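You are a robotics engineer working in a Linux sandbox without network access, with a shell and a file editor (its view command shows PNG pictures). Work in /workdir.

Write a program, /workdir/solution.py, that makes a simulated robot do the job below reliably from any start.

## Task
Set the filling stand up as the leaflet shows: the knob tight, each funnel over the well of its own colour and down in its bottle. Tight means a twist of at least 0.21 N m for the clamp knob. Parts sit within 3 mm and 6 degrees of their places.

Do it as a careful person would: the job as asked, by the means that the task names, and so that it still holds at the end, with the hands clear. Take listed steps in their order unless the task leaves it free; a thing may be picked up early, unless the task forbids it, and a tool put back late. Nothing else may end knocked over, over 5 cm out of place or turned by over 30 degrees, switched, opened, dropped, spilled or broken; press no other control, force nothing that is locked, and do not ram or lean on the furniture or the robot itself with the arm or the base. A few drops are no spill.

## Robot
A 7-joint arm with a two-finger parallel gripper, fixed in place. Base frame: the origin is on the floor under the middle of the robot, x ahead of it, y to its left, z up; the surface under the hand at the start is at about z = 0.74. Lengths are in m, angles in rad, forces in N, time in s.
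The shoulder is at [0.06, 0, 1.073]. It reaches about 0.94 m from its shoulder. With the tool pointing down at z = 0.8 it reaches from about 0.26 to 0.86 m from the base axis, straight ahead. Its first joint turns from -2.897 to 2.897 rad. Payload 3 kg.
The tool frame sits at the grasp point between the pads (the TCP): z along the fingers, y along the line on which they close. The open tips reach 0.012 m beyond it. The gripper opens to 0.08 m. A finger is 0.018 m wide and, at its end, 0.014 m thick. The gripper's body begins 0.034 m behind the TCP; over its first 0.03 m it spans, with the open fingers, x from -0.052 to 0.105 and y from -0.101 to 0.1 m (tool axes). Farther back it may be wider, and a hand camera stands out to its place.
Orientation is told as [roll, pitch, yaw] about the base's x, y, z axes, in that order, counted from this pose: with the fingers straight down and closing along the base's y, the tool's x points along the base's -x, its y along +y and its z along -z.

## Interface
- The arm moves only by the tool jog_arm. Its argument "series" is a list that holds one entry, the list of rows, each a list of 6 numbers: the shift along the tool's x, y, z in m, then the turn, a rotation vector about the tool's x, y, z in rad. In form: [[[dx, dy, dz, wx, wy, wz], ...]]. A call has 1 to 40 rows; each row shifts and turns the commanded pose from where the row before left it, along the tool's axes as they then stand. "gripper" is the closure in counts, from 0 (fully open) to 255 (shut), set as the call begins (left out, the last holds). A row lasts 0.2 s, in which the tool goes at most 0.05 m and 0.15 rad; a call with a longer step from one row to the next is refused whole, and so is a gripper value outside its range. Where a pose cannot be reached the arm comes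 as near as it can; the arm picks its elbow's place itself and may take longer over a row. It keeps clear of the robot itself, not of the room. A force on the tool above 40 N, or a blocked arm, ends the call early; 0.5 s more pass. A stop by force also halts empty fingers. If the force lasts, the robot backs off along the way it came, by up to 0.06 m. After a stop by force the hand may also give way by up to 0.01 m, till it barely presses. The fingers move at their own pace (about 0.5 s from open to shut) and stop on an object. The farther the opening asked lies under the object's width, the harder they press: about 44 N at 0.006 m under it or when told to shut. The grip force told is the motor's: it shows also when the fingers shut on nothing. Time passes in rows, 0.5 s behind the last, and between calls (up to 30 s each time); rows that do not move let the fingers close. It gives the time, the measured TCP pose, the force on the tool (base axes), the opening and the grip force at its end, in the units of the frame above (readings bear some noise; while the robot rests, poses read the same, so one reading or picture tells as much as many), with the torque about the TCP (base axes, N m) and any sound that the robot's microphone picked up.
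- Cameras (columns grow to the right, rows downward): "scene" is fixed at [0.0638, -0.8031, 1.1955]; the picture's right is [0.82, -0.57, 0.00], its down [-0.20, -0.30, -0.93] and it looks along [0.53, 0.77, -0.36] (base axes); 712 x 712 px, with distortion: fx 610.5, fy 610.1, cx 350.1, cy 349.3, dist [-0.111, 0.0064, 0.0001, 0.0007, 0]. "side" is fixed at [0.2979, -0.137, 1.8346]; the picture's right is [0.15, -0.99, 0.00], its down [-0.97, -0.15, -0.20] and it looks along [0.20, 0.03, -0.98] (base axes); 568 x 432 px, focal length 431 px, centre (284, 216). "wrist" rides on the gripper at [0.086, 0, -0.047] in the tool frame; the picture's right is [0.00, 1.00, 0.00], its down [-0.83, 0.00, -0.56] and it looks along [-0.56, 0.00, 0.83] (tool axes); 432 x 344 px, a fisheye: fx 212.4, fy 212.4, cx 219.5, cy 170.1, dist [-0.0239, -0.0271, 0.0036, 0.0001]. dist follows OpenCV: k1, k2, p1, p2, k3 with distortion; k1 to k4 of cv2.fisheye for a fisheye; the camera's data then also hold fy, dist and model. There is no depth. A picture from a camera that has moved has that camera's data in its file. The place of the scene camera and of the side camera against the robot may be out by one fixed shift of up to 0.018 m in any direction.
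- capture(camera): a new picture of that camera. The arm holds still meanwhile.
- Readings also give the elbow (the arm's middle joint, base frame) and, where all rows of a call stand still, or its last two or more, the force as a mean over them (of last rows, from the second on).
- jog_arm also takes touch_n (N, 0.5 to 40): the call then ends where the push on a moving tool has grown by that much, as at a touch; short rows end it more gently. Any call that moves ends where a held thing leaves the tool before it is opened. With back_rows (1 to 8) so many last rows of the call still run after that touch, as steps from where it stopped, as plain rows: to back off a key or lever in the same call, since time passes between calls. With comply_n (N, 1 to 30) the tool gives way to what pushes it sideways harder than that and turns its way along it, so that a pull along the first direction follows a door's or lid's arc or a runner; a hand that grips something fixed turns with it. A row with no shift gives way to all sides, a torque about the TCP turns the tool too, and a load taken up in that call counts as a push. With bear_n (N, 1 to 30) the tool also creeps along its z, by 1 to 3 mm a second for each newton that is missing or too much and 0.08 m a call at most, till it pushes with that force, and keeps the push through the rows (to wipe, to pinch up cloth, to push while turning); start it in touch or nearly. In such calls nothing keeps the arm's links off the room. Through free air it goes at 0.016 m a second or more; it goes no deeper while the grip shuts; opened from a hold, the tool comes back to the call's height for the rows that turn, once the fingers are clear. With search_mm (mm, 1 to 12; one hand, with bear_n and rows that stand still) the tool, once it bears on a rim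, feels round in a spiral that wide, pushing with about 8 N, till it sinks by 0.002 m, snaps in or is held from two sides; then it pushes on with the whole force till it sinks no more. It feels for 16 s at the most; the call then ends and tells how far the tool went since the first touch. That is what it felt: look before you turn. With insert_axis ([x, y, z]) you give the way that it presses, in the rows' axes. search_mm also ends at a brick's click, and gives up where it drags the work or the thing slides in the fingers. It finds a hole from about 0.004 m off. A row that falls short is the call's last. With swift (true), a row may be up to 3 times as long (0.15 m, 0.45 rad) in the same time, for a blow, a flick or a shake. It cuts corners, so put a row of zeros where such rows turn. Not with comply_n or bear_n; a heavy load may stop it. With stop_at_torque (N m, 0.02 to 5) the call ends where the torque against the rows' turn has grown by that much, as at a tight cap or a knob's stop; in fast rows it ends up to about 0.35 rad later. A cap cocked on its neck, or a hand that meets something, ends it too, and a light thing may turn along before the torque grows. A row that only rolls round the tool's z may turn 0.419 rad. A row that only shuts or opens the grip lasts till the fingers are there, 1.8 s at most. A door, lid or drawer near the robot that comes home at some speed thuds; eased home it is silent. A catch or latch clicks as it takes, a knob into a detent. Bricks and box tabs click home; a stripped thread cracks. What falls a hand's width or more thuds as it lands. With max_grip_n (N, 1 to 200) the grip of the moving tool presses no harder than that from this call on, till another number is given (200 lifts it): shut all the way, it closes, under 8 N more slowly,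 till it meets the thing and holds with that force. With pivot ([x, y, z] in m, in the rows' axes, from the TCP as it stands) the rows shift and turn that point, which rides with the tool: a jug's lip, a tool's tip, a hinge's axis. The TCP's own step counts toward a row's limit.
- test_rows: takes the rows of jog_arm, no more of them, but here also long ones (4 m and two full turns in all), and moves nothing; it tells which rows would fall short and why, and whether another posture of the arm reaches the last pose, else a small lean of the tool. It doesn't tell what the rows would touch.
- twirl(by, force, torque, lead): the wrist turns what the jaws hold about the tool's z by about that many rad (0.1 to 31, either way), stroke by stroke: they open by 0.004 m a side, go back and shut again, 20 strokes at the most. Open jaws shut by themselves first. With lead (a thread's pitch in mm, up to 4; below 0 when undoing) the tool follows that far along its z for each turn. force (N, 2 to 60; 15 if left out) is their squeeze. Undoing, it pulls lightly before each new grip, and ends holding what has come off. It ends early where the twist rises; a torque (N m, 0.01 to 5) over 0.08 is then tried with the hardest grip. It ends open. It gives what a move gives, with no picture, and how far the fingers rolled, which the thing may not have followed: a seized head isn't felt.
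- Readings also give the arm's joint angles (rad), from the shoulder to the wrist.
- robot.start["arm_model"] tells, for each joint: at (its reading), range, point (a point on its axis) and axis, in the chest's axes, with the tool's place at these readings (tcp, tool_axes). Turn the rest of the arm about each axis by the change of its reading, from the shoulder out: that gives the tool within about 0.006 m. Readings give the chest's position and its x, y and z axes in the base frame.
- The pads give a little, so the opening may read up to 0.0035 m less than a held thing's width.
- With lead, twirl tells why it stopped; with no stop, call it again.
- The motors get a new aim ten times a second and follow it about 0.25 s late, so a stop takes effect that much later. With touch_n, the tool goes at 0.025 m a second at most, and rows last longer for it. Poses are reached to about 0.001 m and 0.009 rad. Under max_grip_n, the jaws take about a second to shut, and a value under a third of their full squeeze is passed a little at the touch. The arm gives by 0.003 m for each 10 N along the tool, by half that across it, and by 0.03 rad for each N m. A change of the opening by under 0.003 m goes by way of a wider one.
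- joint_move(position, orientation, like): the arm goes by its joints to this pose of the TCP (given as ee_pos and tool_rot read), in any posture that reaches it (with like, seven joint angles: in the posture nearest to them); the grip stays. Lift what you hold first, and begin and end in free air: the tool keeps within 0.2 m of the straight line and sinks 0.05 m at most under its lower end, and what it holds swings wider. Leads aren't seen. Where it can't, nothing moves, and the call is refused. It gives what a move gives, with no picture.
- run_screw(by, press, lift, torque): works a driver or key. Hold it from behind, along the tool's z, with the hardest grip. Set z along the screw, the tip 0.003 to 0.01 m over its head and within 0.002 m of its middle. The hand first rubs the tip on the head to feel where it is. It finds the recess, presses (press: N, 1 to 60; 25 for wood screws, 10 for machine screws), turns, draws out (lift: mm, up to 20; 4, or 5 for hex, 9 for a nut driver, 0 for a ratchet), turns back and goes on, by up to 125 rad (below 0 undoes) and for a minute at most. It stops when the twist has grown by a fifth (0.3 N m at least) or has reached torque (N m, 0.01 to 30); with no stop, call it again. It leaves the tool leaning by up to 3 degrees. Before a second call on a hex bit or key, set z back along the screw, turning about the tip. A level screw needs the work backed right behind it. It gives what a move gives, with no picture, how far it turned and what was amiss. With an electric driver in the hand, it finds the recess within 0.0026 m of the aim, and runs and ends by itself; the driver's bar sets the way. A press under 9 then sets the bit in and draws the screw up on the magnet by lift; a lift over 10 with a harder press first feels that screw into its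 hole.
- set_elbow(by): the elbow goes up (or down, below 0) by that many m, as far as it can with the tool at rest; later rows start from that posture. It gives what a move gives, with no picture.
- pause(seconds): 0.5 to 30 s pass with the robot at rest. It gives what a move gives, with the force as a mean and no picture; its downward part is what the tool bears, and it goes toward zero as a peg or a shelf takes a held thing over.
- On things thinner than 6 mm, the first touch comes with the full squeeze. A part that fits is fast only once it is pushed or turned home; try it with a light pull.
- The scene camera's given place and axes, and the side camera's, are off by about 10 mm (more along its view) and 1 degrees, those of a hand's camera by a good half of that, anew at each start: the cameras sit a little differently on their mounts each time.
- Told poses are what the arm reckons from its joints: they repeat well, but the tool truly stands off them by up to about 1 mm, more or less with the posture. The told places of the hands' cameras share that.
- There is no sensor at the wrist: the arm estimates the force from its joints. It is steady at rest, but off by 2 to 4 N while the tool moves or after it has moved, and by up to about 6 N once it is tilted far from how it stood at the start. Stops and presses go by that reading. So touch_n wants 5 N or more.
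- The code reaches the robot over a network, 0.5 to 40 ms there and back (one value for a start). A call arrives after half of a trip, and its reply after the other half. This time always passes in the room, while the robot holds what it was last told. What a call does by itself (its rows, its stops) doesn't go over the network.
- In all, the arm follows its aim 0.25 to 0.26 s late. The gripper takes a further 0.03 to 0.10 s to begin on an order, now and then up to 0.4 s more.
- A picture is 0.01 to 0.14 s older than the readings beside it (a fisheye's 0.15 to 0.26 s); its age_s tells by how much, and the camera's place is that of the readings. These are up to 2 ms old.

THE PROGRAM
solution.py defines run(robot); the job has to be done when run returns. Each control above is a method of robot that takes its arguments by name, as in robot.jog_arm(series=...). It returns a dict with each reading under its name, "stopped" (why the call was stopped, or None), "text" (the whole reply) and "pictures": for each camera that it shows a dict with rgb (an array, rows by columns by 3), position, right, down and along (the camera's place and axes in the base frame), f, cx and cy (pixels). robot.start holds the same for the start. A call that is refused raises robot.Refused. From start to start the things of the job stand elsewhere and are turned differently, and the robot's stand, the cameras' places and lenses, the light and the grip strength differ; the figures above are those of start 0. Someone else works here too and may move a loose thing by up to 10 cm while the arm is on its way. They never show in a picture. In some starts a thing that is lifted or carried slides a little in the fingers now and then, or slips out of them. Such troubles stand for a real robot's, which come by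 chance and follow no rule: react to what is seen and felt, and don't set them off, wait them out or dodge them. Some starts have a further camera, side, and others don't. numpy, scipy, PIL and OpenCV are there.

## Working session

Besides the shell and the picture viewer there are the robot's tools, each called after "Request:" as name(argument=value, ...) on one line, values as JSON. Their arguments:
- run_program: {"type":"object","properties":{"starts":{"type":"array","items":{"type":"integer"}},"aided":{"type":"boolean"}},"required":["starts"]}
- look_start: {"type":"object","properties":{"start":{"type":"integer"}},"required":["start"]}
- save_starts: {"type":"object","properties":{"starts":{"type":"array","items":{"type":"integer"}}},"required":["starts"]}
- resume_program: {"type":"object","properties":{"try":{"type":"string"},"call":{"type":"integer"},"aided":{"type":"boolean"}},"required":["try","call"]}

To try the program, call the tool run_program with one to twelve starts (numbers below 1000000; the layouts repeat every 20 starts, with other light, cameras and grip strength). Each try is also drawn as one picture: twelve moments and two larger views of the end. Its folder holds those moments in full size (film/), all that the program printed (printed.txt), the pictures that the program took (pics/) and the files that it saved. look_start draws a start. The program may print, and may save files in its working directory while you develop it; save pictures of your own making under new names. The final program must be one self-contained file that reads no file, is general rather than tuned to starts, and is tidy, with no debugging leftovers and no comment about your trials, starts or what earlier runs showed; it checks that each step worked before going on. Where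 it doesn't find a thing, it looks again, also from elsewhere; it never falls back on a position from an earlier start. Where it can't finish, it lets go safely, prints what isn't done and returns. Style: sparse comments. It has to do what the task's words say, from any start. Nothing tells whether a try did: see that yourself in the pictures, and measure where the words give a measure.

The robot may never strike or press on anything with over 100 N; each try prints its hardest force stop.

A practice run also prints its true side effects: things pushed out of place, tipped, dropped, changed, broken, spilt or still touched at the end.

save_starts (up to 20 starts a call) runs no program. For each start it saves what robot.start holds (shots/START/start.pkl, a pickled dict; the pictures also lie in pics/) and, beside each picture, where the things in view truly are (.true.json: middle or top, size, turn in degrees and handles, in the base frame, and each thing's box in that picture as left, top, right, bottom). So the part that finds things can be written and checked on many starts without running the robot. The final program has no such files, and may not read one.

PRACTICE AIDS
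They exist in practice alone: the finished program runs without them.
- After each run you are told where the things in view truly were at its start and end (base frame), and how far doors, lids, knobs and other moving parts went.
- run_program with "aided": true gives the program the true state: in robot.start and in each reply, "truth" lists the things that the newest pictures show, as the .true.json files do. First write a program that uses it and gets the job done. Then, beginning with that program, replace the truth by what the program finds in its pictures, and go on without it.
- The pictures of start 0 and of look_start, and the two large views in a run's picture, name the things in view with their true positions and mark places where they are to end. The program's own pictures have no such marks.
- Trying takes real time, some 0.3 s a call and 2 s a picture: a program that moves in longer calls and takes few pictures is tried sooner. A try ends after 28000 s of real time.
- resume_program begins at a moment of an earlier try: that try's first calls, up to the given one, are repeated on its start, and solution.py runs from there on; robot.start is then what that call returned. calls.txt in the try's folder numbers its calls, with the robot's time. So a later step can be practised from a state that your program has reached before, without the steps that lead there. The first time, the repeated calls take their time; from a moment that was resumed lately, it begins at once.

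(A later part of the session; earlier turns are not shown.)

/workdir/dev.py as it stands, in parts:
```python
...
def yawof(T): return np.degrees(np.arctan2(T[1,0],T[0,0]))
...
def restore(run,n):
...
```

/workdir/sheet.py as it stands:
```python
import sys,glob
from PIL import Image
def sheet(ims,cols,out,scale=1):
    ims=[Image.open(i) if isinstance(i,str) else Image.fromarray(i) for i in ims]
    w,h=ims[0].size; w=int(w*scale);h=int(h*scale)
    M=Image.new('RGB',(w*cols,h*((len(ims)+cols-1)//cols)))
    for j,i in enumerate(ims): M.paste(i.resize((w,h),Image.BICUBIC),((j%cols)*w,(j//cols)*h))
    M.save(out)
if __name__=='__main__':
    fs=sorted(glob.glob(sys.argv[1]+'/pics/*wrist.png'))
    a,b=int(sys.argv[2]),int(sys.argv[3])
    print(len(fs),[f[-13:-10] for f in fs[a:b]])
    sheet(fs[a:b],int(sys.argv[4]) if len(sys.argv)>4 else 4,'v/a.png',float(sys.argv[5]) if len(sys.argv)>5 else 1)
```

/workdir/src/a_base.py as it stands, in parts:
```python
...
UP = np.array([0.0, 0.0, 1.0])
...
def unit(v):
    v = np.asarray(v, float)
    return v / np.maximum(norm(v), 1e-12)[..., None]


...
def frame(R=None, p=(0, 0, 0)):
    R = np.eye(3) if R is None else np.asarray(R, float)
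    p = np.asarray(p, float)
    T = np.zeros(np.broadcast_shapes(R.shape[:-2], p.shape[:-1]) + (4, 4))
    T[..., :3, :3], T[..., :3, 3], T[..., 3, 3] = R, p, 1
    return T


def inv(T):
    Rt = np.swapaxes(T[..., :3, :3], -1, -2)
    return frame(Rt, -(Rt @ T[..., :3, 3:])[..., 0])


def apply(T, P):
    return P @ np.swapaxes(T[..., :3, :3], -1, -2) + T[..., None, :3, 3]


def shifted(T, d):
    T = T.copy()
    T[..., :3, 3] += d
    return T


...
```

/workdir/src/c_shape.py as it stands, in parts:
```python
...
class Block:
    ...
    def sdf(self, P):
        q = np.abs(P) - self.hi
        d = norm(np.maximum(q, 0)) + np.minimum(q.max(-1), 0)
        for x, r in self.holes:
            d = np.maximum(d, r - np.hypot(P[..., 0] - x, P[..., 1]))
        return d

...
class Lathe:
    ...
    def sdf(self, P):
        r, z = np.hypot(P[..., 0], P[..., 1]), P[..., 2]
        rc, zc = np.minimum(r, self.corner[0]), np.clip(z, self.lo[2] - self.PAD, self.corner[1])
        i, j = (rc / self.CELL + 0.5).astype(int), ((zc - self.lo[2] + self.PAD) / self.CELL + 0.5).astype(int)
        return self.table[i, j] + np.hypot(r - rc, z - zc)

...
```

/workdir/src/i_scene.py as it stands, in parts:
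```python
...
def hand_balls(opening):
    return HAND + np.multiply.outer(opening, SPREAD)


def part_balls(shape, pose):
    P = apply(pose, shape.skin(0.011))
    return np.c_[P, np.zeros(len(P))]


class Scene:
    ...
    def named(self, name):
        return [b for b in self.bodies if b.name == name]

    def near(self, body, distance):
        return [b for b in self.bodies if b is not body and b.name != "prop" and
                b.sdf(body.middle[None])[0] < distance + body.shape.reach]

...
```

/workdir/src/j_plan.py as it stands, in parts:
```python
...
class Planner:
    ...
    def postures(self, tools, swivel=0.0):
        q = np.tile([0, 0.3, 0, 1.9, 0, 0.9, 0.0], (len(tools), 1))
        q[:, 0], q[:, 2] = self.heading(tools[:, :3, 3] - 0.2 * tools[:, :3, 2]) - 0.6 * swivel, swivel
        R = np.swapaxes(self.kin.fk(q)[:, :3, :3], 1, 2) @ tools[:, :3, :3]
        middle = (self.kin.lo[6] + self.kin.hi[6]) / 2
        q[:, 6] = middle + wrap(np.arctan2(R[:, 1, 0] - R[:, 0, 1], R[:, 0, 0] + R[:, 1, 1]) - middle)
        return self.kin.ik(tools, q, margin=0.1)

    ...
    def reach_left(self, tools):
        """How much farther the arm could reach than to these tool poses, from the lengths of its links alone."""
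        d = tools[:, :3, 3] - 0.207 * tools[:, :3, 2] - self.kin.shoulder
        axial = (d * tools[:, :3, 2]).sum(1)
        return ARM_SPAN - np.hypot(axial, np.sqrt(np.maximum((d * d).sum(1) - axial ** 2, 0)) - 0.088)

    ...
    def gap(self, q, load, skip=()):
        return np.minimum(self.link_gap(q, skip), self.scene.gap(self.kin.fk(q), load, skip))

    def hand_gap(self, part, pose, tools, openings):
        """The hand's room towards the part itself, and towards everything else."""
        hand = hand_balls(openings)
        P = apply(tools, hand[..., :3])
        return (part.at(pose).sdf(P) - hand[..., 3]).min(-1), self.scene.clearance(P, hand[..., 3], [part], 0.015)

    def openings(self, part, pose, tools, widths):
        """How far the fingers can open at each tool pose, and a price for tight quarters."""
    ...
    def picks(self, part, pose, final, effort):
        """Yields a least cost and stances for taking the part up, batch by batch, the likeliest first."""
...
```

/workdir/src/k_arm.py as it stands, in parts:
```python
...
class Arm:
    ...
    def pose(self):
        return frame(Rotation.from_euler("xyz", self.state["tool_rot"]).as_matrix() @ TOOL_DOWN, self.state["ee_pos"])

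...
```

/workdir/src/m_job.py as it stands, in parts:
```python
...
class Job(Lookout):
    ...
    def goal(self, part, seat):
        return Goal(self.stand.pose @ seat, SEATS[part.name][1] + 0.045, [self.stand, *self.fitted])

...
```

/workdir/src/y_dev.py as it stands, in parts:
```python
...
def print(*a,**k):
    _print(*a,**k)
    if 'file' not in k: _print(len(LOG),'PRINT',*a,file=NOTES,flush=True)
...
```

```bash
cd /workdir && cat src/a_base.py src/i_scene.py src/k_arm.py src/d_models.py
```

```text
import contextlib
import copy

import cv2
import numpy as np
from scipy import ndimage
from scipy.spatial.transform import Rotation

UP = np.array([0.0, 0.0, 1.0])
TOOL_DOWN = np.diag([-1.0, 1.0, -1.0])
TABLE_LEVEL = 0.74


def norm(v):
    return np.linalg.norm(v, axis=-1)


def unit(v):
    v = np.asarray(v, float)
    return v / np.maximum(norm(v), 1e-12)[..., None]


def rot(vec):
    return Rotation.from_rotvec(vec).as_matrix()


def rotvec(R):
    return Rotation.from_matrix(R).as_rotvec()


def rot_y(a):
    return rot(np.multiply.outer(a, [0, 1, 0]))


def rot_z(a):
    return rot(np.multiply.outer(a, UP))


def wrap(a, period=2 * np.pi):
    return (a + period / 2) % period - period / 2


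def frame(R=None, p=(0, 0, 0)):
    R = np.eye(3) if R is None else np.asarray(R, float)
    p = np.asarray(p, float)
    T = np.zeros(np.broadcast_shapes(R.shape[:-2], p.shape[:-1]) + (4, 4))
    T[..., :3, :3], T[..., :3, 3], T[..., 3, 3] = R, p, 1
    return T


def inv(T):
    Rt = np.swapaxes(T[..., :3, :3], -1, -2)
    return frame(Rt, -(Rt @ T[..., :3, 3:])[..., 0])


def apply(T, P):
    return P @ np.swapaxes(T[..., :3, :3], -1, -2) + T[..., None, :3, 3]


def shifted(T, d):
    T = T.copy()
    T[..., :3, 3] += d
    return T


def turn_between(a, b):
    axis = np.cross(a, b)
    if norm(axis) < 1e-9:
        return np.eye(3)
    return rot(unit(axis) * np.arctan2(norm(axis), np.dot(a, b)))


def axis_frame(axis, p):
    return frame(turn_between(UP, unit(axis)), p)


def blend(A, B, s):
    s = np.asarray(s, float)
    w = rotvec(A[:3, :3].T @ B[:3, :3])
    return frame(A[:3, :3] @ rot(np.multiply.outer(s, w)), A[:3, 3] + np.multiply.outer(s, B[:3, 3] - A[:3, 3]))


def gap(A, B):
    return norm(A[:3, 3] - B[:3, 3]), norm(rotvec(A[:3, :3].T @ B[:3, :3]))


class Kinematics:
    def __init__(self, start):
        m = start["arm_model"]
        chest = frame(np.array(start["chest axes"]).T, start["chest position"])
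        self.q0 = np.array(m["at"])
        self.lo, self.hi = np.array(m["range"]).T
        self.point = apply(chest, np.array(m["point"]))
        self.axis = unit(np.array(m["axis"]) @ chest[:3, :3].T)
        self.tool = chest @ frame(rot(rotvec(np.array(m["tool_axes"]).T)), m["tcp"])
        self.skew = np.array([np.cross(a, np.eye(3)).T for a in self.axis])
        self.shoulder = self.point[0]

    def chain(self, q):
        d = np.asarray(q) - self.q0
        T, out = np.eye(4), []
        for i, K in enumerate(self.skew):
            s, c = np.sin(d[..., i, None, None]), np.cos(d[..., i, None, None])
            R = np.eye(3) + s * K + (1 - c) * (K @ K)
            T = T @ frame(R, self.point[i] - R @ self.point[i])
            out.append(T)
        return out

    def fk(self, q):
        return self.chain(q)[-1] @ self.tool

    def jacobian(self, q):
        chain = self.chain(q)
        T = chain[-1] @ self.tool
        cols = []
        for C, p, a in zip(chain, self.point, self.axis):
            w = C[..., :3, :3] @ a
            arm = T[..., :3, 3] - C[..., :3, :3] @ p - C[..., :3, 3]
            cols.append(np.concatenate([np.cross(w, arm), 0.25 * w], -1))
        return T, np.stack(cols, -1)

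    def ik(self, T, q, margin=0.05, steps=40):
        q = np.array(np.broadcast_to(q, (len(T), 7)))
        lo, hi = self.lo + margin, self.hi - margin
        live, ok = np.arange(len(T)), np.zeros(len(T), bool)
        for _ in range(steps):
            now, J = self.jacobian(q[live])
            w = rotvec(T[live, :3, :3] @ np.swapaxes(now[:, :3, :3], 1, 2))
            e = np.concatenate([T[live, :3, 3] - now[:, :3, 3], 0.25 * w], 1)
            done = norm(e) < 3e-4
            ok[live[done]] = True
            live, J, e = live[~done], J[~done], e[~done]
            if not len(live):
                break
            damp = (1e-4 + 0.05 * norm(e) ** 2)[:, None, None] * np.eye(6)
            for _ in range(2):
                Jt = np.swapaxes(J, 1, 2)
                dq = (Jt @ np.linalg.solve(J @ Jt + damp, e[..., None]))[..., 0]
                stuck = ((q[live] <= lo) & (dq < 0)) | ((q[live] >= hi) & (dq > 0))
                J = J * ~stuck[:, None]
            dq /= np.maximum(1, np.abs(dq).max(1) / 0.5)[:, None]
            q[live] = np.clip(q[live] + dq, lo, hi)
        return q, ok


def balls(lo, hi, radius):
    """Balls (x, y, z, radius) that fill a box."""
    ticks = [np.linspace(a + radius, b - radius, int(np.ceil((b - a - 2 * radius) / radius / 1.3)) + 1)
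             for a, b in zip(lo, hi)]
    P = np.stack(np.meshgrid(*ticks), -1).reshape(-1, 3)
    return np.c_[P, np.full(len(P), radius)]


PALM = np.vstack([balls((-22, -103, -70), (22, 103, -34), 12), balls((-32, -103, -110), (32, 103, -62), 20),
                  balls((-52, -16, -83), (-30, 16, -44), 10),
                  balls((-44, -95, -146), (44, -45, -106), 20),
                  [(95, 0, -61, 22), (72, 0, -78, 14), (48, 0, -89, 14), (0, 0, -130, 46), (0, 0, -170, 46),
                   (0, 55, -120, 16), (0, 90, -118, 20)]]) / 1000
FINGER = np.vstack([balls((-9, 0, -9), (9, 14, 12), 4), balls((-10, 1, -20), (10, 20, -4), 7),
                    balls((-11, 1, -36), (11, 26, -16), 7),
                    [(x, y, 11, 1) for x in (-8, 8) for y in (1, 13)]]) / 1000
PROP = Shape(Block((0.36, 0.13, 0.12), (0, 0.135, 0.06), step=0.1), Block((0.42, 0.2, 0.002), (0, 0.1, 0.001), step=0.1))
HAND = np.vstack([PALM, FINGER, FINGER * [1, -1, 1, 1]])
SPREAD = np.outer(np.repeat([0, 0.5, -0.5], [len(PALM), len(FINGER), len(FINGER)]), [0, 1, 0, 0])


def hand_balls(opening):
    return HAND + np.multiply.outer(opening, SPREAD)


def part_balls(shape, pose):
    P = apply(pose, shape.skin(0.011))
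    return np.c_[P, np.zeros(len(P))]


class Scene:
    """Everything that the arm has to keep off."""

    def __init__(self, table, column):
        self.table, self.level, self.column, self.bodies = table, table.pose[2, 3], column, []

    def named(self, name):
        return [b for b in self.bodies if b.name == name]

    def near(self, body, distance):
        return [b for b in self.bodies if b is not body and b.name != "prop" and
                b.sdf(body.middle[None])[0] < distance + body.shape.reach]

    def clearance(self, P, radius, skip=(), most=0.08):
        """The least gap between each row of balls and the room."""
        wall = self.table.shape.hi[1] - 0.02 - (P - self.table.pose[:3, 3]) @ self.table.pose[:3, 1]
        column = np.hypot(np.hypot(P[..., 0] - self.column[0], P[..., 1] - self.column[1]),
                          np.maximum(P[..., 2] - self.column[2], 0)) - 0.11
        d = np.minimum(np.minimum(P[..., 2] - self.level, wall), column)
        for body in self.bodies:
            if body not in skip:
                Q = apply(inv(body.pose), P)
                near = np.maximum(body.shape.lo - Q, Q - body.shape.hi).max(-1) < np.minimum(radius + most, d)
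                if near.any():
                    d[near] = np.minimum(d[near], body.shape.sdf(Q[near]))
        return np.minimum((d - radius).min(-1), most)

    def gap(self, tools, load, skip=(), most=0.08):
        return self.clearance(apply(tools, load[:, :3]), load[:, 3], skip, most)


class Mishap(Exception):
    """A step went wrong in a way that another try may mend."""


class Refusal(Mishap):
    """The robot wouldn't run a call."""


class Lost(Exception):
    """The job can't be finished."""


class Arm:
    STILL = [0.0] * 6

    def __init__(self, robot):
        self.robot, self.state, self.kin, self.mount = robot, robot.start, Kinematics(robot.start), np.eye(4)
        self.told_camera = inv(self.pose) @ View(robot.start["pictures"]["wrist"]).told
        self.span = None

    @property
    def pose(self):
        return frame(Rotation.from_euler("xyz", self.state["tool_rot"]).as_matrix() @ TOOL_DOWN, self.state["ee_pos"])

    @property
    def q(self):
        return np.array(self.state["joint angles"])

    @property
    def opening(self):
        return self.state["gripper_width"]

    def do(self, control, **args):
        """Runs one control and tells why it was stopped, if it was; watches over the grip meanwhile."""
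        try:
            self.state = getattr(self.robot, control)(**args)
        except self.robot.Refused as why:
            raise Refusal(f"{control} was refused: {why}") from why
        stopped = self.state["stopped"]
        if self.span and (self.opening < self.span - 0.0045 or "left the tool" in str(stopped)):
            self.span = None
            self.do("pause", seconds=1)
            self.span = self.opening
            raise Mishap("the part has slipped")
        return stopped

    def jog(self, rows, **args):
        return self.do("jog_arm", series=[rows], **args)

    def slide(self, *goals, step=0.02, **args):
        """Goes straight from goal to goal; true if it got to the last unhindered."""
        poses = [self.pose]
        for goal in goals:
            far, turn = gap(poses[-1], goal)
            poses += list(blend(poses[-1], goal, np.linspace(0, 1, int(max(far / step, turn / 0.08)) + 2)[1:]))
        steps = inv(np.array(poses[:-1])) @ poses[1:]
        rows = np.c_[steps[:, :3, 3], rotvec(steps[:, :3, :3])].tolist()
        return not any(self.jog(rows[i:i + 40], **args) for i in range(0, len(rows), 40))

    def swing(self, goal):
        """Goes by the joints, in legs short enough to stay on the straight way between the postures."""
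        start = self.q
        legs = int(np.max(np.abs(goal - start) / [0.7, 0.6, 0.7, 0.7, 1.0, 1.0, 2.0])) + 1
        for q in np.linspace(start, goal, legs + 1)[1:]:
            T = self.kin.fk(q)
            angles = Rotation.from_matrix(T[:3, :3] @ TOOL_DOWN).as_euler("xyz")
            try:
                self.do("joint_move", position=T[:3, 3].tolist(), orientation=angles.tolist(), like=q.tolist())
            except Refusal:
                self.slide(*self.kin.fk(np.linspace(self.q, q, 6)[1:]))
            if self.state["stopped"]:
                raise Mishap(f"a move was stopped ({self.state['stopped']})")

    def open(self, opening=0.08):
        self.span = None
        self.jog([self.STILL], gripper=int(255 * max(0.0, 1 - opening / 0.08)))

    def shut(self, force):
        """Closes gently till the pads touch, and only then squeezes."""
        before = np.inf
        while self.opening < before - 0.001:
            before = self.opening
            self.jog([self.STILL], gripper=255, max_grip_n=6)
        self.jog([self.STILL], gripper=255, max_grip_n=force)
        self.span = self.opening

    def hand(self):
        return Body("hand", hand_shape(self.opening), self.pose)

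    def look(self):
        self.do("pause", seconds=0.5)
        return Picture(self.robot.capture(camera="wrist")["pictures"]["wrist"], self.mount, self.hand())


def tube(inner, outer, foot, top, x, y=0.0):
    return Lathe([(outer, foot, 1), (outer, top, 1)], [(inner, foot, 1), (inner, top, 1)], (x, y, 0))


def peg(radius, foot, top, x):
    return Lathe([(radius, foot, 0), (radius, top, 1)], at=(x, 0, 0), step=0.002)


def hand_shape(opening):
    parts = [Block((0.042, 0.206, 0.08), (0, 0, -0.074))]
    for s in (-1, 1):
        parts += [Block((0.018, 0.014, 0.021), (0, s * (opening / 2 + 0.007), 0.0015)),
                  Block((0.021, 0.022, 0.03), (0, s * (opening / 2 + 0.016), -0.02))]
    return Shape(*parts)


WELL_X, PLATE, POST, STUD, BOARD = 0.068, 0.012, 0.186, 0.211, 0.008
STAND = Shape(Block((0.21, 0.124, PLATE), (0, 0, PLATE / 2)),
              Block((0.049, 0.0155, POST - PLATE), (0, 0, (POST + PLATE) / 2), step=0.003),
              tube(26.2, 30.2, 12, 30, -WELL_X), tube(26.2, 30.2, 12, 30, WELL_X),
              peg(3.6, 186, 211, 0), peg(2.6, 186, 197, -0.017), peg(2.6, 186, 197, 0.017))
BRIDGE = Shape(Block((0.196, 0.052, 0.01), (0, 0, 0.005),
                     holes=[(-WELL_X, 0.02), (WELL_X, 0.02), (0, 0.004), (-0.017, 0.003), (0.017, 0.003)]))
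BOTTLE = Shape(Glass([(21.7, 0, 1), (24.5, 5, 0), (24.5, 108.5, 0), (18.9, 121.3, 0), (12.9, 128, 0), (12.9, 154, 1)]))
# Between the fingers, the glass shows a slimmer contour.
HELD_BOTTLE = Shape(Glass([(20.5, 0, 1), (23.3, 5, 0), (23.1, 105, 0), (22.2, 113, 0), (18.4, 121.3, 0), (12.5, 128, 0),
                           (12.5, 154, 1)]))
FUNNEL = Shape(Lathe([(4.5, 0, 1), (5.4, 28.5, 0), (18.6, 44.4, 0), (18.6, 54, 0), (28.9, 54, 1), (28.9, 80, 1)],
                     [(3, 0, 0), (4, 31, 0), (16.6, 46, 0), (16.6, 53.8, 1), (25.8, 58.7, 1), (25.8, 80, 1)]))
CUP = Shape(Lathe([(23, 0, 1), (24.8, 2.5, 0), (24.8, 17.8, 1), (29.2, 17.8, 0), (29.2, 20.3, 1), (27.2, 20.3, 0),
                   (27.2, 33.3, 1)],
                  [(0, 0, 0), (0, 3, 0), (22, 3, 0), (23.8, 33.3, 1)]))
KNOB = Shape(Lathe([(7.3, 0, 1), (7.3, 6, 0), (15.9, 6, 1), (15.9, 18, 1)], [(3.7, 0, 1), (3.7, 18, 1)], step=0.002))
RING_BOARD = Shape(Block((0.22, 0.24, BOARD), (0, 0, BOARD / 2), step=0.008),
                   tube(27.6, 31, 8, 22, -0.0543, 0.049), tube(27.6, 31, 8, 22, 0.0543, 0.049),
                   Block((0.008, 0.06, 0.012), (-0.036, -0.075, 0.014)),
                   Block((0.008, 0.06, 0.012), (0.036, -0.075, 0.014)))
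TUBE_BOARD = Shape(Block((0.22, 0.24, BOARD), (0, 0, BOARD / 2), step=0.008),
                   tube(20.2, 24.3, 8, 64, -0.055, 0.0795), tube(20.2, 24.3, 8, 64, 0.055, 0.0795))
LEAN, SHEET = np.radians(30), 0.305
LEAFLET = Shape(Block((0.42, 0.003, SHEET), (0, 0.0015 + SHEET / 2 * np.sin(LEAN), SHEET / 2 * np.cos(LEAN)),
                      (-LEAN, 0, 0), step=0.012))
```

```bash
cd /workdir && export OMP_NUM_THREADS=1 OPENBLAS_NUM_THREADS=1 && time python3 replay.py 028_start139 380 && cat dev.py | head -80
```

```text
Trying again: the part has slipped
halt Lost("the funnel can't be grasped")
import pickle,glob,time,sys,os,json
for f in sorted(glob.glob('/workdir/src/[a-w]_*.py')): exec(compile(open(f).read(),f,'exec'))
from sheet import sheet
np.set_printoptions(precision=4,suppress=True,linewidth=200)
def load(i):
    f=glob.glob(f'/workdir/runs/00[56]_start{i}/log.pkl')[0] if isinstance(i,int) else i+'/log.pkl'
    return pickle.load(open(f,'rb'))
def tpose(r): return frame(Rotation.from_euler('xyz',r['tool_rot']).as_matrix()@TOOL_DOWN,r['ee_pos'])
def truth(D,k=None):
    T={}
    for t in D['start']['truth']: T[(t['name'],tuple(t['centre']))]=t
    for l in D['log'][:k]:
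        for t in l['truth'] or []: T.setdefault((t['name'],tuple(t['centre'])),t)
    return list(T.values())
M0=frame(rot([-0.0028,0.0047,-0.0078]),[-0.0062,-0.00423,-0.01358])
def rect(v,o,ex,ey,xr,yr,res=0.00025,grid=0.01):
    xs=np.arange(xr[0],xr[1],res); ys=np.arange(yr[1],yr[0],-res)
    P=np.array(o)+xs[None,:,None]*np.array(ex)+ys[:,None,None]*np.array(ey)
    uv=v.project(P).astype(np.float32)
    im=cv2.remap(v.rgb,uv[...,0],uv[...,1],cv2.INTER_CUBIC)
    if grid:
        for gx in np.arange(np.ceil(xr[0]/grid-1e-6),xr[1]/grid):
            for gy in np.arange(np.ceil(yr[0]/grid-1e-6),yr[1]/grid):
                c=(int(round((gx*grid-xr[0])/res)),int(round((yr[1]-gy*grid)/res)))
                cv2.drawMarker(im,c,(255,0,255) if gx==0 or gy==0 else (0,255,255),cv2.MARKER_CROSS,5,1)
    return im
def save(im,f='v/a.png'): cv2.imwrite(f,im[...,::-1])
def pics(L,M):
    return [Picture(l['pic'],M,Body('hand',hand_shape(l['r']['gripper_width']),tpose(l['r']))) for l in L]
def overlay(v,bodies,z=3,crop=None,others=(),pad=12):
    im=cv2.resize(v.rgb,None,fx=z,fy=z,interpolation=cv2.INTER_CUBIC); U=[]
    for b in bodies:
        P,D=v.outline(b,[o for o in others if o is not b]); uv=(v.project(P)+0.5)*z-0.5; U.append(uv)
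        for u in uv: cv2.circle(im,(int(round(u[0]*4)),int(round(u[1]*4))),4 if z>2 else 1,(255,0,255),-1,cv2.LINE_AA,2)
    if crop:
        U=np.concatenate(U)
        if not len(U): return np.zeros((crop,crop,3),np.uint8)
        c=(U.min(0)+U.max(0))/2; s=(U.max(0)-U.min(0)).max()+pad*z
        A=np.array([[crop/s,0,crop/2-c[0]*crop/s],[0,crop/s,crop/2-c[1]*crop/s]])
        im=cv2.warpAffine(cv2.resize(v.rgb,None,fx=z,fy=z,interpolation=cv2.INTER_CUBIC),A,(crop,crop),flags=cv2.INTER_LINEAR)
        for u in U@A[:,:2].T+A[:,2]: cv2.circle(im,(int(round(u[0]*4)),int(round(u[1]*4))),4,(255,0,255),-1,cv2.LINE_AA,2)
    return im
def yawof(T): return np.degrees(np.arctan2(T[1,0],T[0,0]))
def geofit(build,p0,cases,iters=8,name=''):
    """cases: list of (pose, views, ways, others); fits geometry with poses"""
    keys=list(p0); p=np.array([p0[k] for k in keys],float); poses=[c[0] for c in cases]
    def raw(sh,eye):
        cs=[]
        for part,I in zip(sh.parts,sh.inverse):
            P,D=part.edges(apply(I,eye[None])[0]); cs.append((apply(part.pose,P),D@part.pose[:3,:3].T))
        return join(cs)
    for it in range(iters):
        sp=max(0.9,2.2-0.3*it)
        sh=build(**dict(zip(keys,p))); shs=[build(**dict(zip(keys,p+0.002*np.eye(len(p))[k]))) for k in range(len(p))]
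        N=len(p)+sum(len(c[2]) for c in cases); H=np.eye(N)*0.5; g=np.zeros(N); o=len(p)
        for ci,(T0,views,ways,others) in enumerate(cases):
            T=poses[ci]; b=Body('',sh,T)
            for v in views:
                eye=apply(inv(T),v.eye[None])[0]; P,D=raw(sh,eye); W=apply(T,P); D=D@T[:3,:3].T
                k=~sh.hides(eye,P)&v.sees(W,others)&(norm(np.cross(D,unit(W-v.eye)))>0.3)
                R=[raw(s,eye)[0] for s in shs]
                if k.sum()<5 or any(len(r)!=len(P) for r in R): continue
                W,D=W[k],D[k]; uv,n=v.across(W,D); off,st=v.nearest_edge(uv,n,sp,sh.clear)
                J=np.zeros((len(W),N))
                for j,r in enumerate(R): J[:,j]=((v.project(apply(T,r[k]))-uv)*n).sum(-1)/0.002
                flow=ways[:,None,:3]+np.cross(ways[:,None,3:],W-b.middle)
                J[:,o:o+len(ways)]=((v.project(W+0.01*flow)-uv)*n).sum(-1).T/0.01
                w=st/(1+(off/(0.7*sp))**2)**2; H+=J.T@(w[:,None]*J); g+=J.T@(w*off)
            o+=len(ways)
        x=np.linalg.solve(H,g)*1.3; p+=x[:len(p)]; o=len(p)
        for ci,c in enumerate(cases):
            poses[ci]=nudge(poses[ci],Body('',sh,poses[ci]).middle,x[o:o+len(c[2])]@c[2]); o+=len(c[2])
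    sd=np.sqrt(np.diag(np.linalg.inv(H)))[:len(p)]*0.4
    print(name,' '.join('%s=%.2f(%.2f)'%t for t in zip(keys,p,sd)))
    for T,c in list(zip(poses,cases))[:6]: print('   ',(T[:3,3]-c[0][:3,3])*1000,round(yawof(T)-yawof(c[0]),2))
    return build(**dict(zip(keys,p))),poses
def mountfit(cases,M,iters=6,intr=False):
    """cases: [body, views, ways]"""
    allv={id(v):v for c in cases for v in c[1]}.values()
    for it in range(iters):
real	1m16.581s
user	1m14.961s
sys	0m0.393s
```

```bash
cd /workdir && export OMP_NUM_THREADS=1 OPENBLAS_NUM_THREADS=1 && cat t42.py && python3 t42.py 028_start139 368 381
```

```text
from dev import *
d=sys.argv[1]; D=runlog(d); V=D['V']; ks=[k for k in sorted(V) if int(sys.argv[2])<=k<=int(sys.argv[3])]
ims=[]
for k in ks:
    im=V[k]['pic']['rgb'].copy(); cv2.putText(im,str(k),(5,20),0,0.7,(255,255,0),2); ims.append(im)
    if len(sys.argv)>4: print(k,V[k]['r']['ee_pos'],V[k]['r']['gripper_width'],[(t['centre'],t['tilt']) for t in V[k]['truth'] or [] if sys.argv[4] in t['name']])
grid(ims,4)
```

View /workdir/v/a.png

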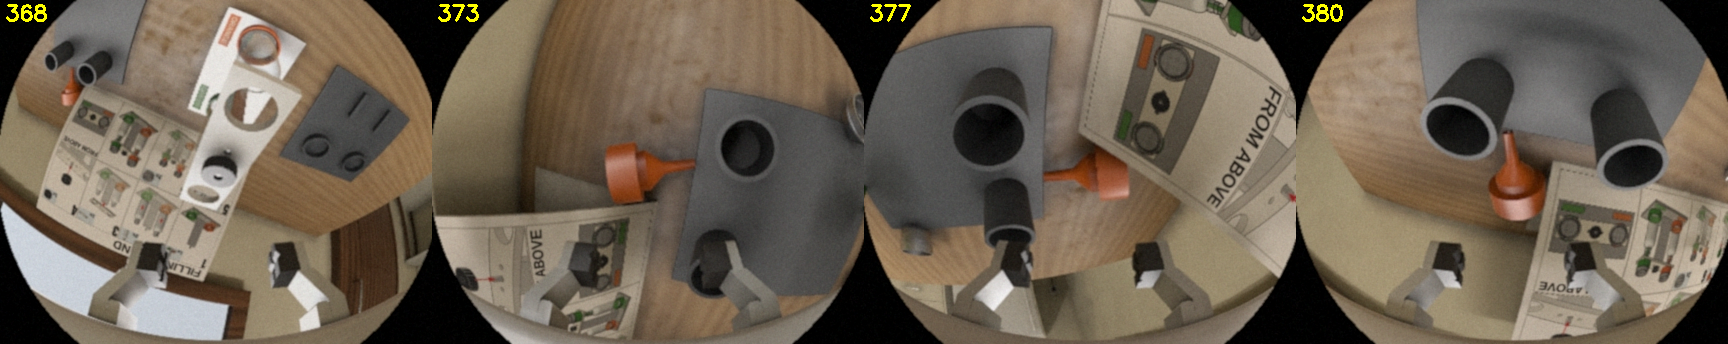

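```bash
cd /workdir && export OMP_NUM_THREADS=1 OPENBLAS_NUM_THREADS=1 && grep -n "def restore" -A22 dev.py; cat > t72.py <<'E'
from dev import *
for run,n in (('028_start139',380),('027_start119',305),('024_start59',400)):
    job=restore(run,n); print(run)
    for b in job.scene.bodies: print('  ',b.name,b.pose[:3,3],b.middle,round(yawof(b.pose),1),b.pose[:3,2],round(b.score,2))
    print('  table',job.scene.table.pose[:3,3],job.scene.table.shape.hi,yawof(job.scene.table.pose))
E
python3 t72.py
```

```text
149:def restore(run,n):
150-    S=pickle.load(open('/workdir/runs/%s/state_%s.pkl'%(run,n),'rb'))
151-    job=Job(_R0(S['start'])); job.arm.mount=S['mount']; job.arm.state=S['state']
152-    T,hi=S['table']; table=Body('table',Shape(Block((2*hi[0],2*hi[1],0.04),(0,0,-0.02),step=0.008)),T)
153-    job.scene=Scene(table,job.arm.kin.shoulder); job.planner=Planner(job.arm.kin,job.scene)
154-    for name,pose,score,tint_,fitted in S['bodies']:
155-        b=Body(name,KINDS[name].shape if name in KINDS else dict(leaflet=LEAFLET,prop=PROP)[name],pose,score,tint_)
156-        job.scene.bodies.append(b)
157-        if fitted: job.fitted.append(b)
158-    job.stand=job.scene.named('stand')[0]
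159-    if S['held'] is not None: job.held=job.scene.bodies[S['held']]; job.grip=S['grip']
160-    return job
028_start139
   leaflet [0.7147 0.5124 0.74  ] [0.7707 0.5663 0.8721] -46.1 [0. 0. 1.] 0.65
   prop [0.7147 0.5124 0.74  ] [0.7868 0.5818 0.8   ] -46.1 [0. 0. 1.] 0.0
   stand [0.5405 0.4534 0.7403] [0.5405 0.4534 0.8458] 51.8 [0. 0. 1.] 0.72
   tube board [0.7607 0.2399 0.7374] [0.7607 0.2399 0.7694] -45.0 [0. 0. 1.] 0.63
   bridge [0.5401 0.4535 0.9271] [0.5401 0.4535 0.9321] 52.1 [0. 0. 1.] 0.69
   ring board [0.3485 0.6123 0.7366] [0.3485 0.6123 0.7476] -32.6 [0. 0. 1.] 0.57
   funnel [0.6944 0.1429 0.745 ] [0.6943 0.1427 0.785 ] -0.0 [-0.0028 -0.0038  1.    ] 0.7
   funnel [0.8694 0.3027 0.751 ] [0.8872 0.3365 0.7627] 59.6 [0.4448 0.8471 0.2908] 0.61
   cup [0.5746 0.1818 0.7378] [0.5733 0.1805 0.7544] -0.2 [-0.0741 -0.0791  0.9941] 0.72
   cup [0.7911 0.1123 0.7429] [0.7949 0.1086 0.7586] 1.6 [ 0.2306 -0.2232  0.9471] 0.56
   knob [0.5397 0.4526 0.9369] [0.5397 0.4526 0.9459] 50.4 [0. 0. 1.] 0.56
   bottle [0.4982 0.4001 0.7523] [0.4982 0.4001 0.8293] 51.7 [ 0. -0.  1.] 0.23
   bottle [0.584  0.5063 0.7523] [0.584  0.5063 0.8293] 52.0 [0. 0. 1.] 0.21
  table [0.5643 0.4283 0.74  ] [0.651  0.4035 0.    ] -44.59793787896687
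027_start119
   leaflet [0.7143 0.5097 0.74  ] [0.7704 0.5635 0.8721] -46.2 [0. 0. 1.] 0.72
   prop [0.7143 0.5097 0.74  ] [0.7865 0.5789 0.8   ] -46.2 [0. 0. 1.] 0.0
   stand [0.5404 0.4519 0.7401] [0.5404 0.4519 0.8456] 50.4 [0. 0. 1.] 0.76
   tube board [0.7608 0.2382 0.7389] [0.7608 0.2382 0.7709] -45.1 [0. 0. 1.] 0.7
   bridge [0.5403 0.452  0.9272] [0.5403 0.452  0.9322] 50.9 [0. 0. 1.] 0.74
   ring board [0.3489 0.6115 0.7375] [0.3489 0.6115 0.7485] -32.5 [0. 0. 1.] 0.65
   funnel [0.6941 0.1419 0.7469] [0.6942 0.1418 0.7869] -0.0 [ 0.0006 -0.0024  1.    ] 0.76
   funnel [0.8699 0.3018 0.7503] [0.8877 0.3356 0.7621] 59.8 [0.4469 0.8449 0.294 ] 0.66
   cup [0.5738 0.1793 0.7383] [0.5732 0.1788 0.7549] -0.0 [-0.0338 -0.0332  0.9989] 0.73
   cup [0.7919 0.1108 0.7446] [0.7957 0.1067 0.7603] 1.8 [ 0.2321 -0.2502  0.94  ] 0.64
   knob [0.5402 0.4514 0.9368] [0.5402 0.4514 0.9458] 50.5 [ 0. -0.  1.] 0.57
   bottle [0.4961 0.3981 0.7521] [0.4961 0.3981 0.8291] 50.4 [-0.  0.  1.] 0.27
   bottle [0.5838 0.5033 0.7521] [0.5838 0.5033 0.8291] 50.4 [-0.  0.  1.] 0.25
  table [0.5648 0.4247 0.74  ] [0.6495 0.4005 0.    ] -44.70104396814176
024_start59
   leaflet [0.7137 0.5089 0.74  ] [0.7699 0.5627 0.8721] -46.3 [0. 0. 1.] 0.75
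   prop [0.7137 0.5089 0.74  ] [0.786 0.578 0.8  ] -46.3 [0. 0. 1.] 0.0
   stand [0.5403 0.4512 0.7397] [0.5403 0.4512 0.8452] 50.1 [0. 0. 1.] 0.76
   tube board [0.7604 0.2378 0.7392] [0.7604 0.2378 0.7712] -45.3 [0. 0. 1.] 0.64
   bridge [0.5408 0.4509 0.9262] [0.5408 0.4509 0.9312] 49.8 [0. 0. 1.] 0.72
   ring board [0.3495 0.6105 0.7362] [0.3495 0.6105 0.7472] -32.7 [0. 0. 1.] 0.59
   funnel [0.694  0.1409 0.7445] [0.6938 0.1408 0.7845] -0.0 [-0.0041 -0.0022  1.    ] 0.71
   funnel [0.8703 0.3012 0.7496] [0.888  0.3353 0.7609] 59.8 [0.4416 0.8516 0.2824] 0.66
   cup [0.5735 0.1799 0.7372] [0.5729 0.1782 0.7538] -0.1 [-0.038  -0.099   0.9944] 0.75
   cup [0.7869 0.1103 0.7468] [0.7931 0.1063 0.7617] 2.2 [ 0.3742 -0.238   0.8963] 0.61
   knob [0.5404 0.4508 0.9355] [0.5404 0.4508 0.9445] 50.4 [ 0. -0.  1.] 0.58
   bottle [0.4951 0.3985 0.7517] [0.4951 0.3985 0.8287] 50.1 [0. 0. 1.] 0.21
   bottle [0.5839 0.5017 0.7517] [0.5839 0.5017 0.8287] 50.0 [-0. -0.  1.] 0.2
  table [0.5663 0.4241 0.74  ] [0.648 0.402 0.   ] -44.75252951443211
```

```bash
cd /workdir && export OMP_NUM_THREADS=1 OPENBLAS_NUM_THREADS=1 && cat > t73.py <<'E'
from dev import *
def who(job,part,tool,opening):
    hand=hand_balls(opening); P=apply(tool,hand[:,:3]); out={}
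    for b in job.scene.bodies:
        d=b.sdf(P)-hand[:,3]
        if d.min()<0.008: out[b.name]=(round(d.min()*1000,1),(hand[d.argmin(),:3]*1000).round().tolist())
    out['table']=round(((P[:,2]-hand[:,3]).min()-0.74)*1000,1)
    return out
orig=Planner.stances
def spy(self,part,goal,tools,widths,prior,play=0.0):
    r=orig(self,part,goal,tools,widths,prior,play)
    if np.ndim(play):
        op=widths+0.009+play; room=np.minimum(*self.hand_gap(part,goal.pose,tools,op)); reach=self.reach_left(tools)
        print(' wiggled w',widths[0],'room',room[:3]*1000,'reach',reach[:3]*1000,'play',play[:3]*1000,'found',len(r), 'lean',np.degrees(np.arccos(-tools[0,2,2])))
        print('    ',who(job,part,tools[0],op[0]))
    return r
Planner.stances=spy
for run,n in (('028_start139',380),('027_start119',305),('024_start59',400)):
    job=restore(run,n); part=[f for f in job.scene.named('funnel') if f.pose[2,2]<0.9][0]; print(run)
    for least,st in job.planner.picks(part,part.pose,False,7): print('  ',round(least,2),len(st),[round(s.cost,2) for s in st[:3]])
E
python3 t73.py
```

```text
028_start139
   1.3 0 []
 wiggled w 0.011 room [-5.9593 -6.3    -6.3   ] reach [-7.2642 -7.0152 -7.0549] play [8.6736 8.7438 8.7655] found 0 lean 25.80902099625203
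     {'tube board': (np.float64(-6.0), [10.0, -46.0, -46.0]), 'funnel': (np.float64(3.8), [-8.0, 15.0, 11.0]), 'table': np.float64(1.0)}
   0 0 []
 wiggled w 0.026 room [2.2975 2.3767 2.3767] reach [2.8755 1.9402 1.3675] play [8.1877 8.7781 8.8401] found 0 lean 38.43523131646908
     {'leaflet': (np.float64(2.8), [-10.0, -91.0, -46.0]), 'tube board': (np.float64(3.0), [-12.0, 83.0, -82.0]), 'funnel': (np.float64(2.3), [0.0, 26.0, 8.0]), 'table': np.float64(29.1)}
   0 0 []
 wiggled w 0.058 room [-5.2168 -5.1909 -5.1691] reach [-5.8759 -5.7048 -6.2276] play [7.2314 7.2774 7.0949] found 0 lean 42.003667204311256
     {'leaflet': (np.float64(-5.2), [95.0, 0.0, -61.0]), 'prop': (np.float64(-1.7), [-8.0, -50.0, 11.0]), 'tube board': (np.float64(-4.5), [-12.0, -59.0, -90.0]), 'funnel': (np.float64(5.3), [8.0, -38.0, 11.0]), 'table': np.float64(0.3)}
   0 0 []
027_start119
   1.34 0 []
 wiggled w 0.011 room [-4.7   -4.816 -4.816] reach [-5.7365 -5.5939 -5.3371] play [8.8222 8.7765 8.8546] found 0 lean 25.635996771710193
     {'tube board': (np.float64(-4.7), [10.0, 76.0, -58.0]), 'funnel': (np.float64(-0.1), [-8.0, 15.0, 11.0]), 'table': np.float64(5.9)}
   0 0 []
 wiggled w 0.026 room [1.8657 1.7343 1.7343] reach [2.9935 3.3628 3.6101] play [7.9869 7.3464 7.5435] found 139 lean 38.23665033293638
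     {'leaflet': (np.float64(2.0), [-10.0, -91.0, -46.0]), 'tube board': (np.float64(3.2), [-12.0, 83.0, -82.0]), 'funnel': (np.float64(1.9), [8.0, 22.0, 11.0]), 'table': np.float64(28.2)}
   0 139 [np.float64(4.23), np.float64(4.26), np.float64(4.27)]
 wiggled w 0.058 room [-5.2321 -5.2505 -5.2664] reach [-6.0712 -6.2036 -6.2971] play [6.3592 6.3635 6.2717] found 0 lean 40.22949134959012
     {'leaflet': (np.float64(-5.2), [5.0, 41.0, -1.0]), 'prop': (np.float64(-1.6), [8.0, 50.0, 11.0]), 'tube board': (np.float64(-5.2), [12.0, 59.0, -82.0]), 'funnel': (np.float64(5.5), [-5.0, -41.0, 8.0]), 'table': np.float64(-0.4)}
   0 0 []
024_start59
   1.37 0 []
 wiggled w 0.011 room [-7.5    -7.5212 -7.5   ] reach [-8.3439 -8.3768 -8.5454] play [9.0445 9.0229 9.0572] found 0 lean 25.65412177410333
     {'tube board': (np.float64(-7.5), [10.0, 76.0, -58.0]), 'funnel': (np.float64(4.6), [-5.0, 19.0, 4.0]), 'table': np.float64(-0.9)}
   0 0 []
 wiggled w 0.026 room [1.7612 1.5579 1.4265] reach [1.1292 1.5164 2.0302] play [9.7538 8.9344 8.5217] found 26 lean 37.41046700064196
     {'leaflet': (np.float64(1.8), [-10.0, -91.0, -46.0]), 'tube board': (np.float64(1.8), [-12.0, 83.0, -82.0]), 'funnel': (np.float64(1.8), [8.0, 23.0, 11.0]), 'table': np.float64(26.8)}
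   0 26 [np.float64(4.35), np.float64(4.36), np.float64(4.38)]
 wiggled w 0.058 room [-6.0282 -6.0071 -5.9199] reach [-6.9116 -7.0956 -7.1   ] play [6.275  6.0984 6.1205] found 0 lean 39.56552774919343
     {'leaflet': (np.float64(-6.0), [-3.0, 50.0, -11.0]), 'prop': (np.float64(-1.6), [5.0, 47.0, 8.0]), 'tube board': (np.float64(-5.6), [12.0, 59.0, -90.0]), 'funnel': (np.float64(5.5), [-5.0, -41.0, 8.0]), 'table': np.float64(-1.6)}
   0 0 []
```

```bash
cd /workdir && export OMP_NUM_THREADS=1 OPENBLAS_NUM_THREADS=1 && cat > t74.py <<'E'
from dev import *
orig=Planner.stances
def spy(self,part,goal,tools,widths,prior,play=0.0):
    if np.ndim(play) and abs(widths[0]-0.026)<1e-4:
        cost, opening = self.openings(part, goal.pose, tools, widths + play)
        k=np.flatnonzero(np.isfinite(cost)); print('open',len(k))
        back = unit(UP - tools[:, :3, 2] + 1e-6)
        ways = np.stack([0 * back + 0.02 * UP, 0.02 * UP + 0.08 * back], 1)
        stops = [0 * back] + [ways[:, 0] + s * (ways[:, 1] - ways[:, 0]) for s in np.linspace(0, 1, 6)]
        load, skip = part_balls(part.shape, goal.pose), [part, *goal.fixture]
        sunk = min(0.002, self.scene.gap(np.eye(4), load, skip) - 0.001); print('sunk',sunk)
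        for shifts in stops[1:]:
            a,b=self.hand_gap(part, goal.pose, shifted(tools[k], shifts[k]), opening[k]); c=self.scene.gap(frame(None, shifts[k]), load, skip, 0.01)
            print(shifts[0],'self',a.max(),'others',b.max(),'load',c.max(), {b.name:round(b.sdf(load[:,:3]+shifts[0]).min()*1000,1) for b in self.scene.near(part,0.02)+self.scene.named('prop')})
        q,ok=self.postures(tools[k]); print(ok.sum(),q[0])
        print(inv(part.pose)@tools[0]); print(tools[0])
    return orig(self,part,goal,tools,widths,prior,play)
Planner.stances=spy
for run,n in (('028_start139',380),('027_start119',305)):
    job=restore(run,n); part=[f for f in job.scene.named('funnel') if f.pose[2,2]<0.9][0]; print(run)
    for least,st in job.planner.picks(part,part.pose,False,7): print('  ',round(least,2),len(st),[round(s.cost,2) for s in st[:3]])
E
python3 t74.py
```

```text
028_start139
   1.3 0 []
   0 0 []
open 60
sunk -0.0007005585210402556
[0.   0.   0.02] self 0.011690547663517008 others 0.007442335352911806 load 0.001879184654701549 {'leaflet': np.float64(1.9), 'tube board': np.float64(21.6), 'prop': np.float64(26.6)}
[-0.0051 -0.0012  0.0351] self 0.02403314522137715 others 0.013199836271497383 load -0.00142454036794179 {'leaflet': np.float64(-1.5), 'tube board': np.float64(18.9), 'prop': np.float64(39.3)}
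[-0.0103 -0.0024  0.0502] self 0.039182158895663656 others 0.015 load 0.004117532539381407 {'leaflet': np.float64(3.7), 'tube board': np.float64(17.1), 'prop': np.float64(49.8)}
[-0.0154 -0.0036  0.0653] self 0.05448777423060823 others 0.015 load 0.01 {'leaflet': np.float64(12.5), 'tube board': np.float64(20.6), 'prop': np.float64(52.2)}
[-0.0205 -0.0048  0.0804] self 0.06993752340118169 others 0.015 load 0.01 {'leaflet': np.float64(21.3), 'tube board': np.float64(32.1), 'prop': np.float64(54.6)}
[-0.0256 -0.006   0.0955] self 0.0855008808344174 others 0.015 load 0.01 {'leaflet': np.float64(32.0), 'tube board': np.float64(47.3), 'prop': np.float64(57.3)}
60 [ 0.4607  1.4509 -0.1237  0.6448 -0.092   0.395  -1.8433]
[[-0.4213  0.2414  0.8742 -0.0314]
 [-0.881   0.12   -0.4577  0.0141]
 [-0.2153 -0.963   0.1621  0.063 ]
 [ 0.      0.      0.      1.    ]]
[[ 0.6205 -0.4988  0.6051  0.8803]
 [-0.7008 -0.699   0.1425  0.3548]
 [ 0.3519 -0.5125 -0.7833  0.7992]
 [ 0.      0.      0.      1.    ]]
   0 0 []
   0 0 []
027_start119
   1.34 0 []
   0 0 []
open 30
sunk -0.0013063840759388037
[0.   0.   0.02] self 0.010621101496846034 others 0.00572427664089528 load -0.00023459539162712373 {'leaflet': np.float64(-0.2), 'tube board': np.float64(19.5), 'prop': np.float64(25.8)}
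[-0.005  -0.0014  0.0351] self 0.023342122996986885 others 0.011673347008129442 load 0.0007769281978132173 {'leaflet': np.float64(0.7), 'tube board': np.float64(20.1), 'prop': np.float64(38.7)}
[-0.0101 -0.0028  0.0502] self 0.03858309715378862 others 0.015 load 0.0030716313170391497 {'leaflet': np.float64(2.3), 'tube board': np.float64(17.3), 'prop': np.float64(47.8)}
[-0.0151 -0.0042  0.0654] self 0.05413082367630751 others 0.015 load 0.01 {'leaflet': np.float64(11.2), 'tube board': np.float64(19.8), 'prop': np.float64(50.4)}
[-0.0202 -0.0056  0.0805] self 0.06980346613275902 others 0.015 load 0.01 {'leaflet': np.float64(19.4), 'tube board': np.float64(30.2), 'prop': np.float64(52.9)}
[-0.0252 -0.0071  0.0956] self 0.08554303967220048 others 0.015 load 0.01 {'leaflet': np.float64(30.1), 'tube board': np.float64(44.8), 'prop': np.float64(55.7)}
30 [ 0.4481  1.4497 -0.0953  0.6496 -0.0702  0.3867 -1.9005]
[[-0.4055  0.243   0.8812 -0.0311]
 [-0.893   0.1007 -0.4387  0.0149]
 [-0.1954 -0.9648  0.1762  0.063 ]
 [ 0.      0.      0.      1.    ]]
[[ 0.6406 -0.4841  0.5961  0.8802]
 [-0.6884 -0.7059  0.1666  0.3541]
 [ 0.3401 -0.5171 -0.7855  0.7984]
 [ 0.      0.      0.      1.    ]]
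   0 139 [np.float64(4.23), np.float64(4.26), np.float64(4.27)]
   0 0 []
```

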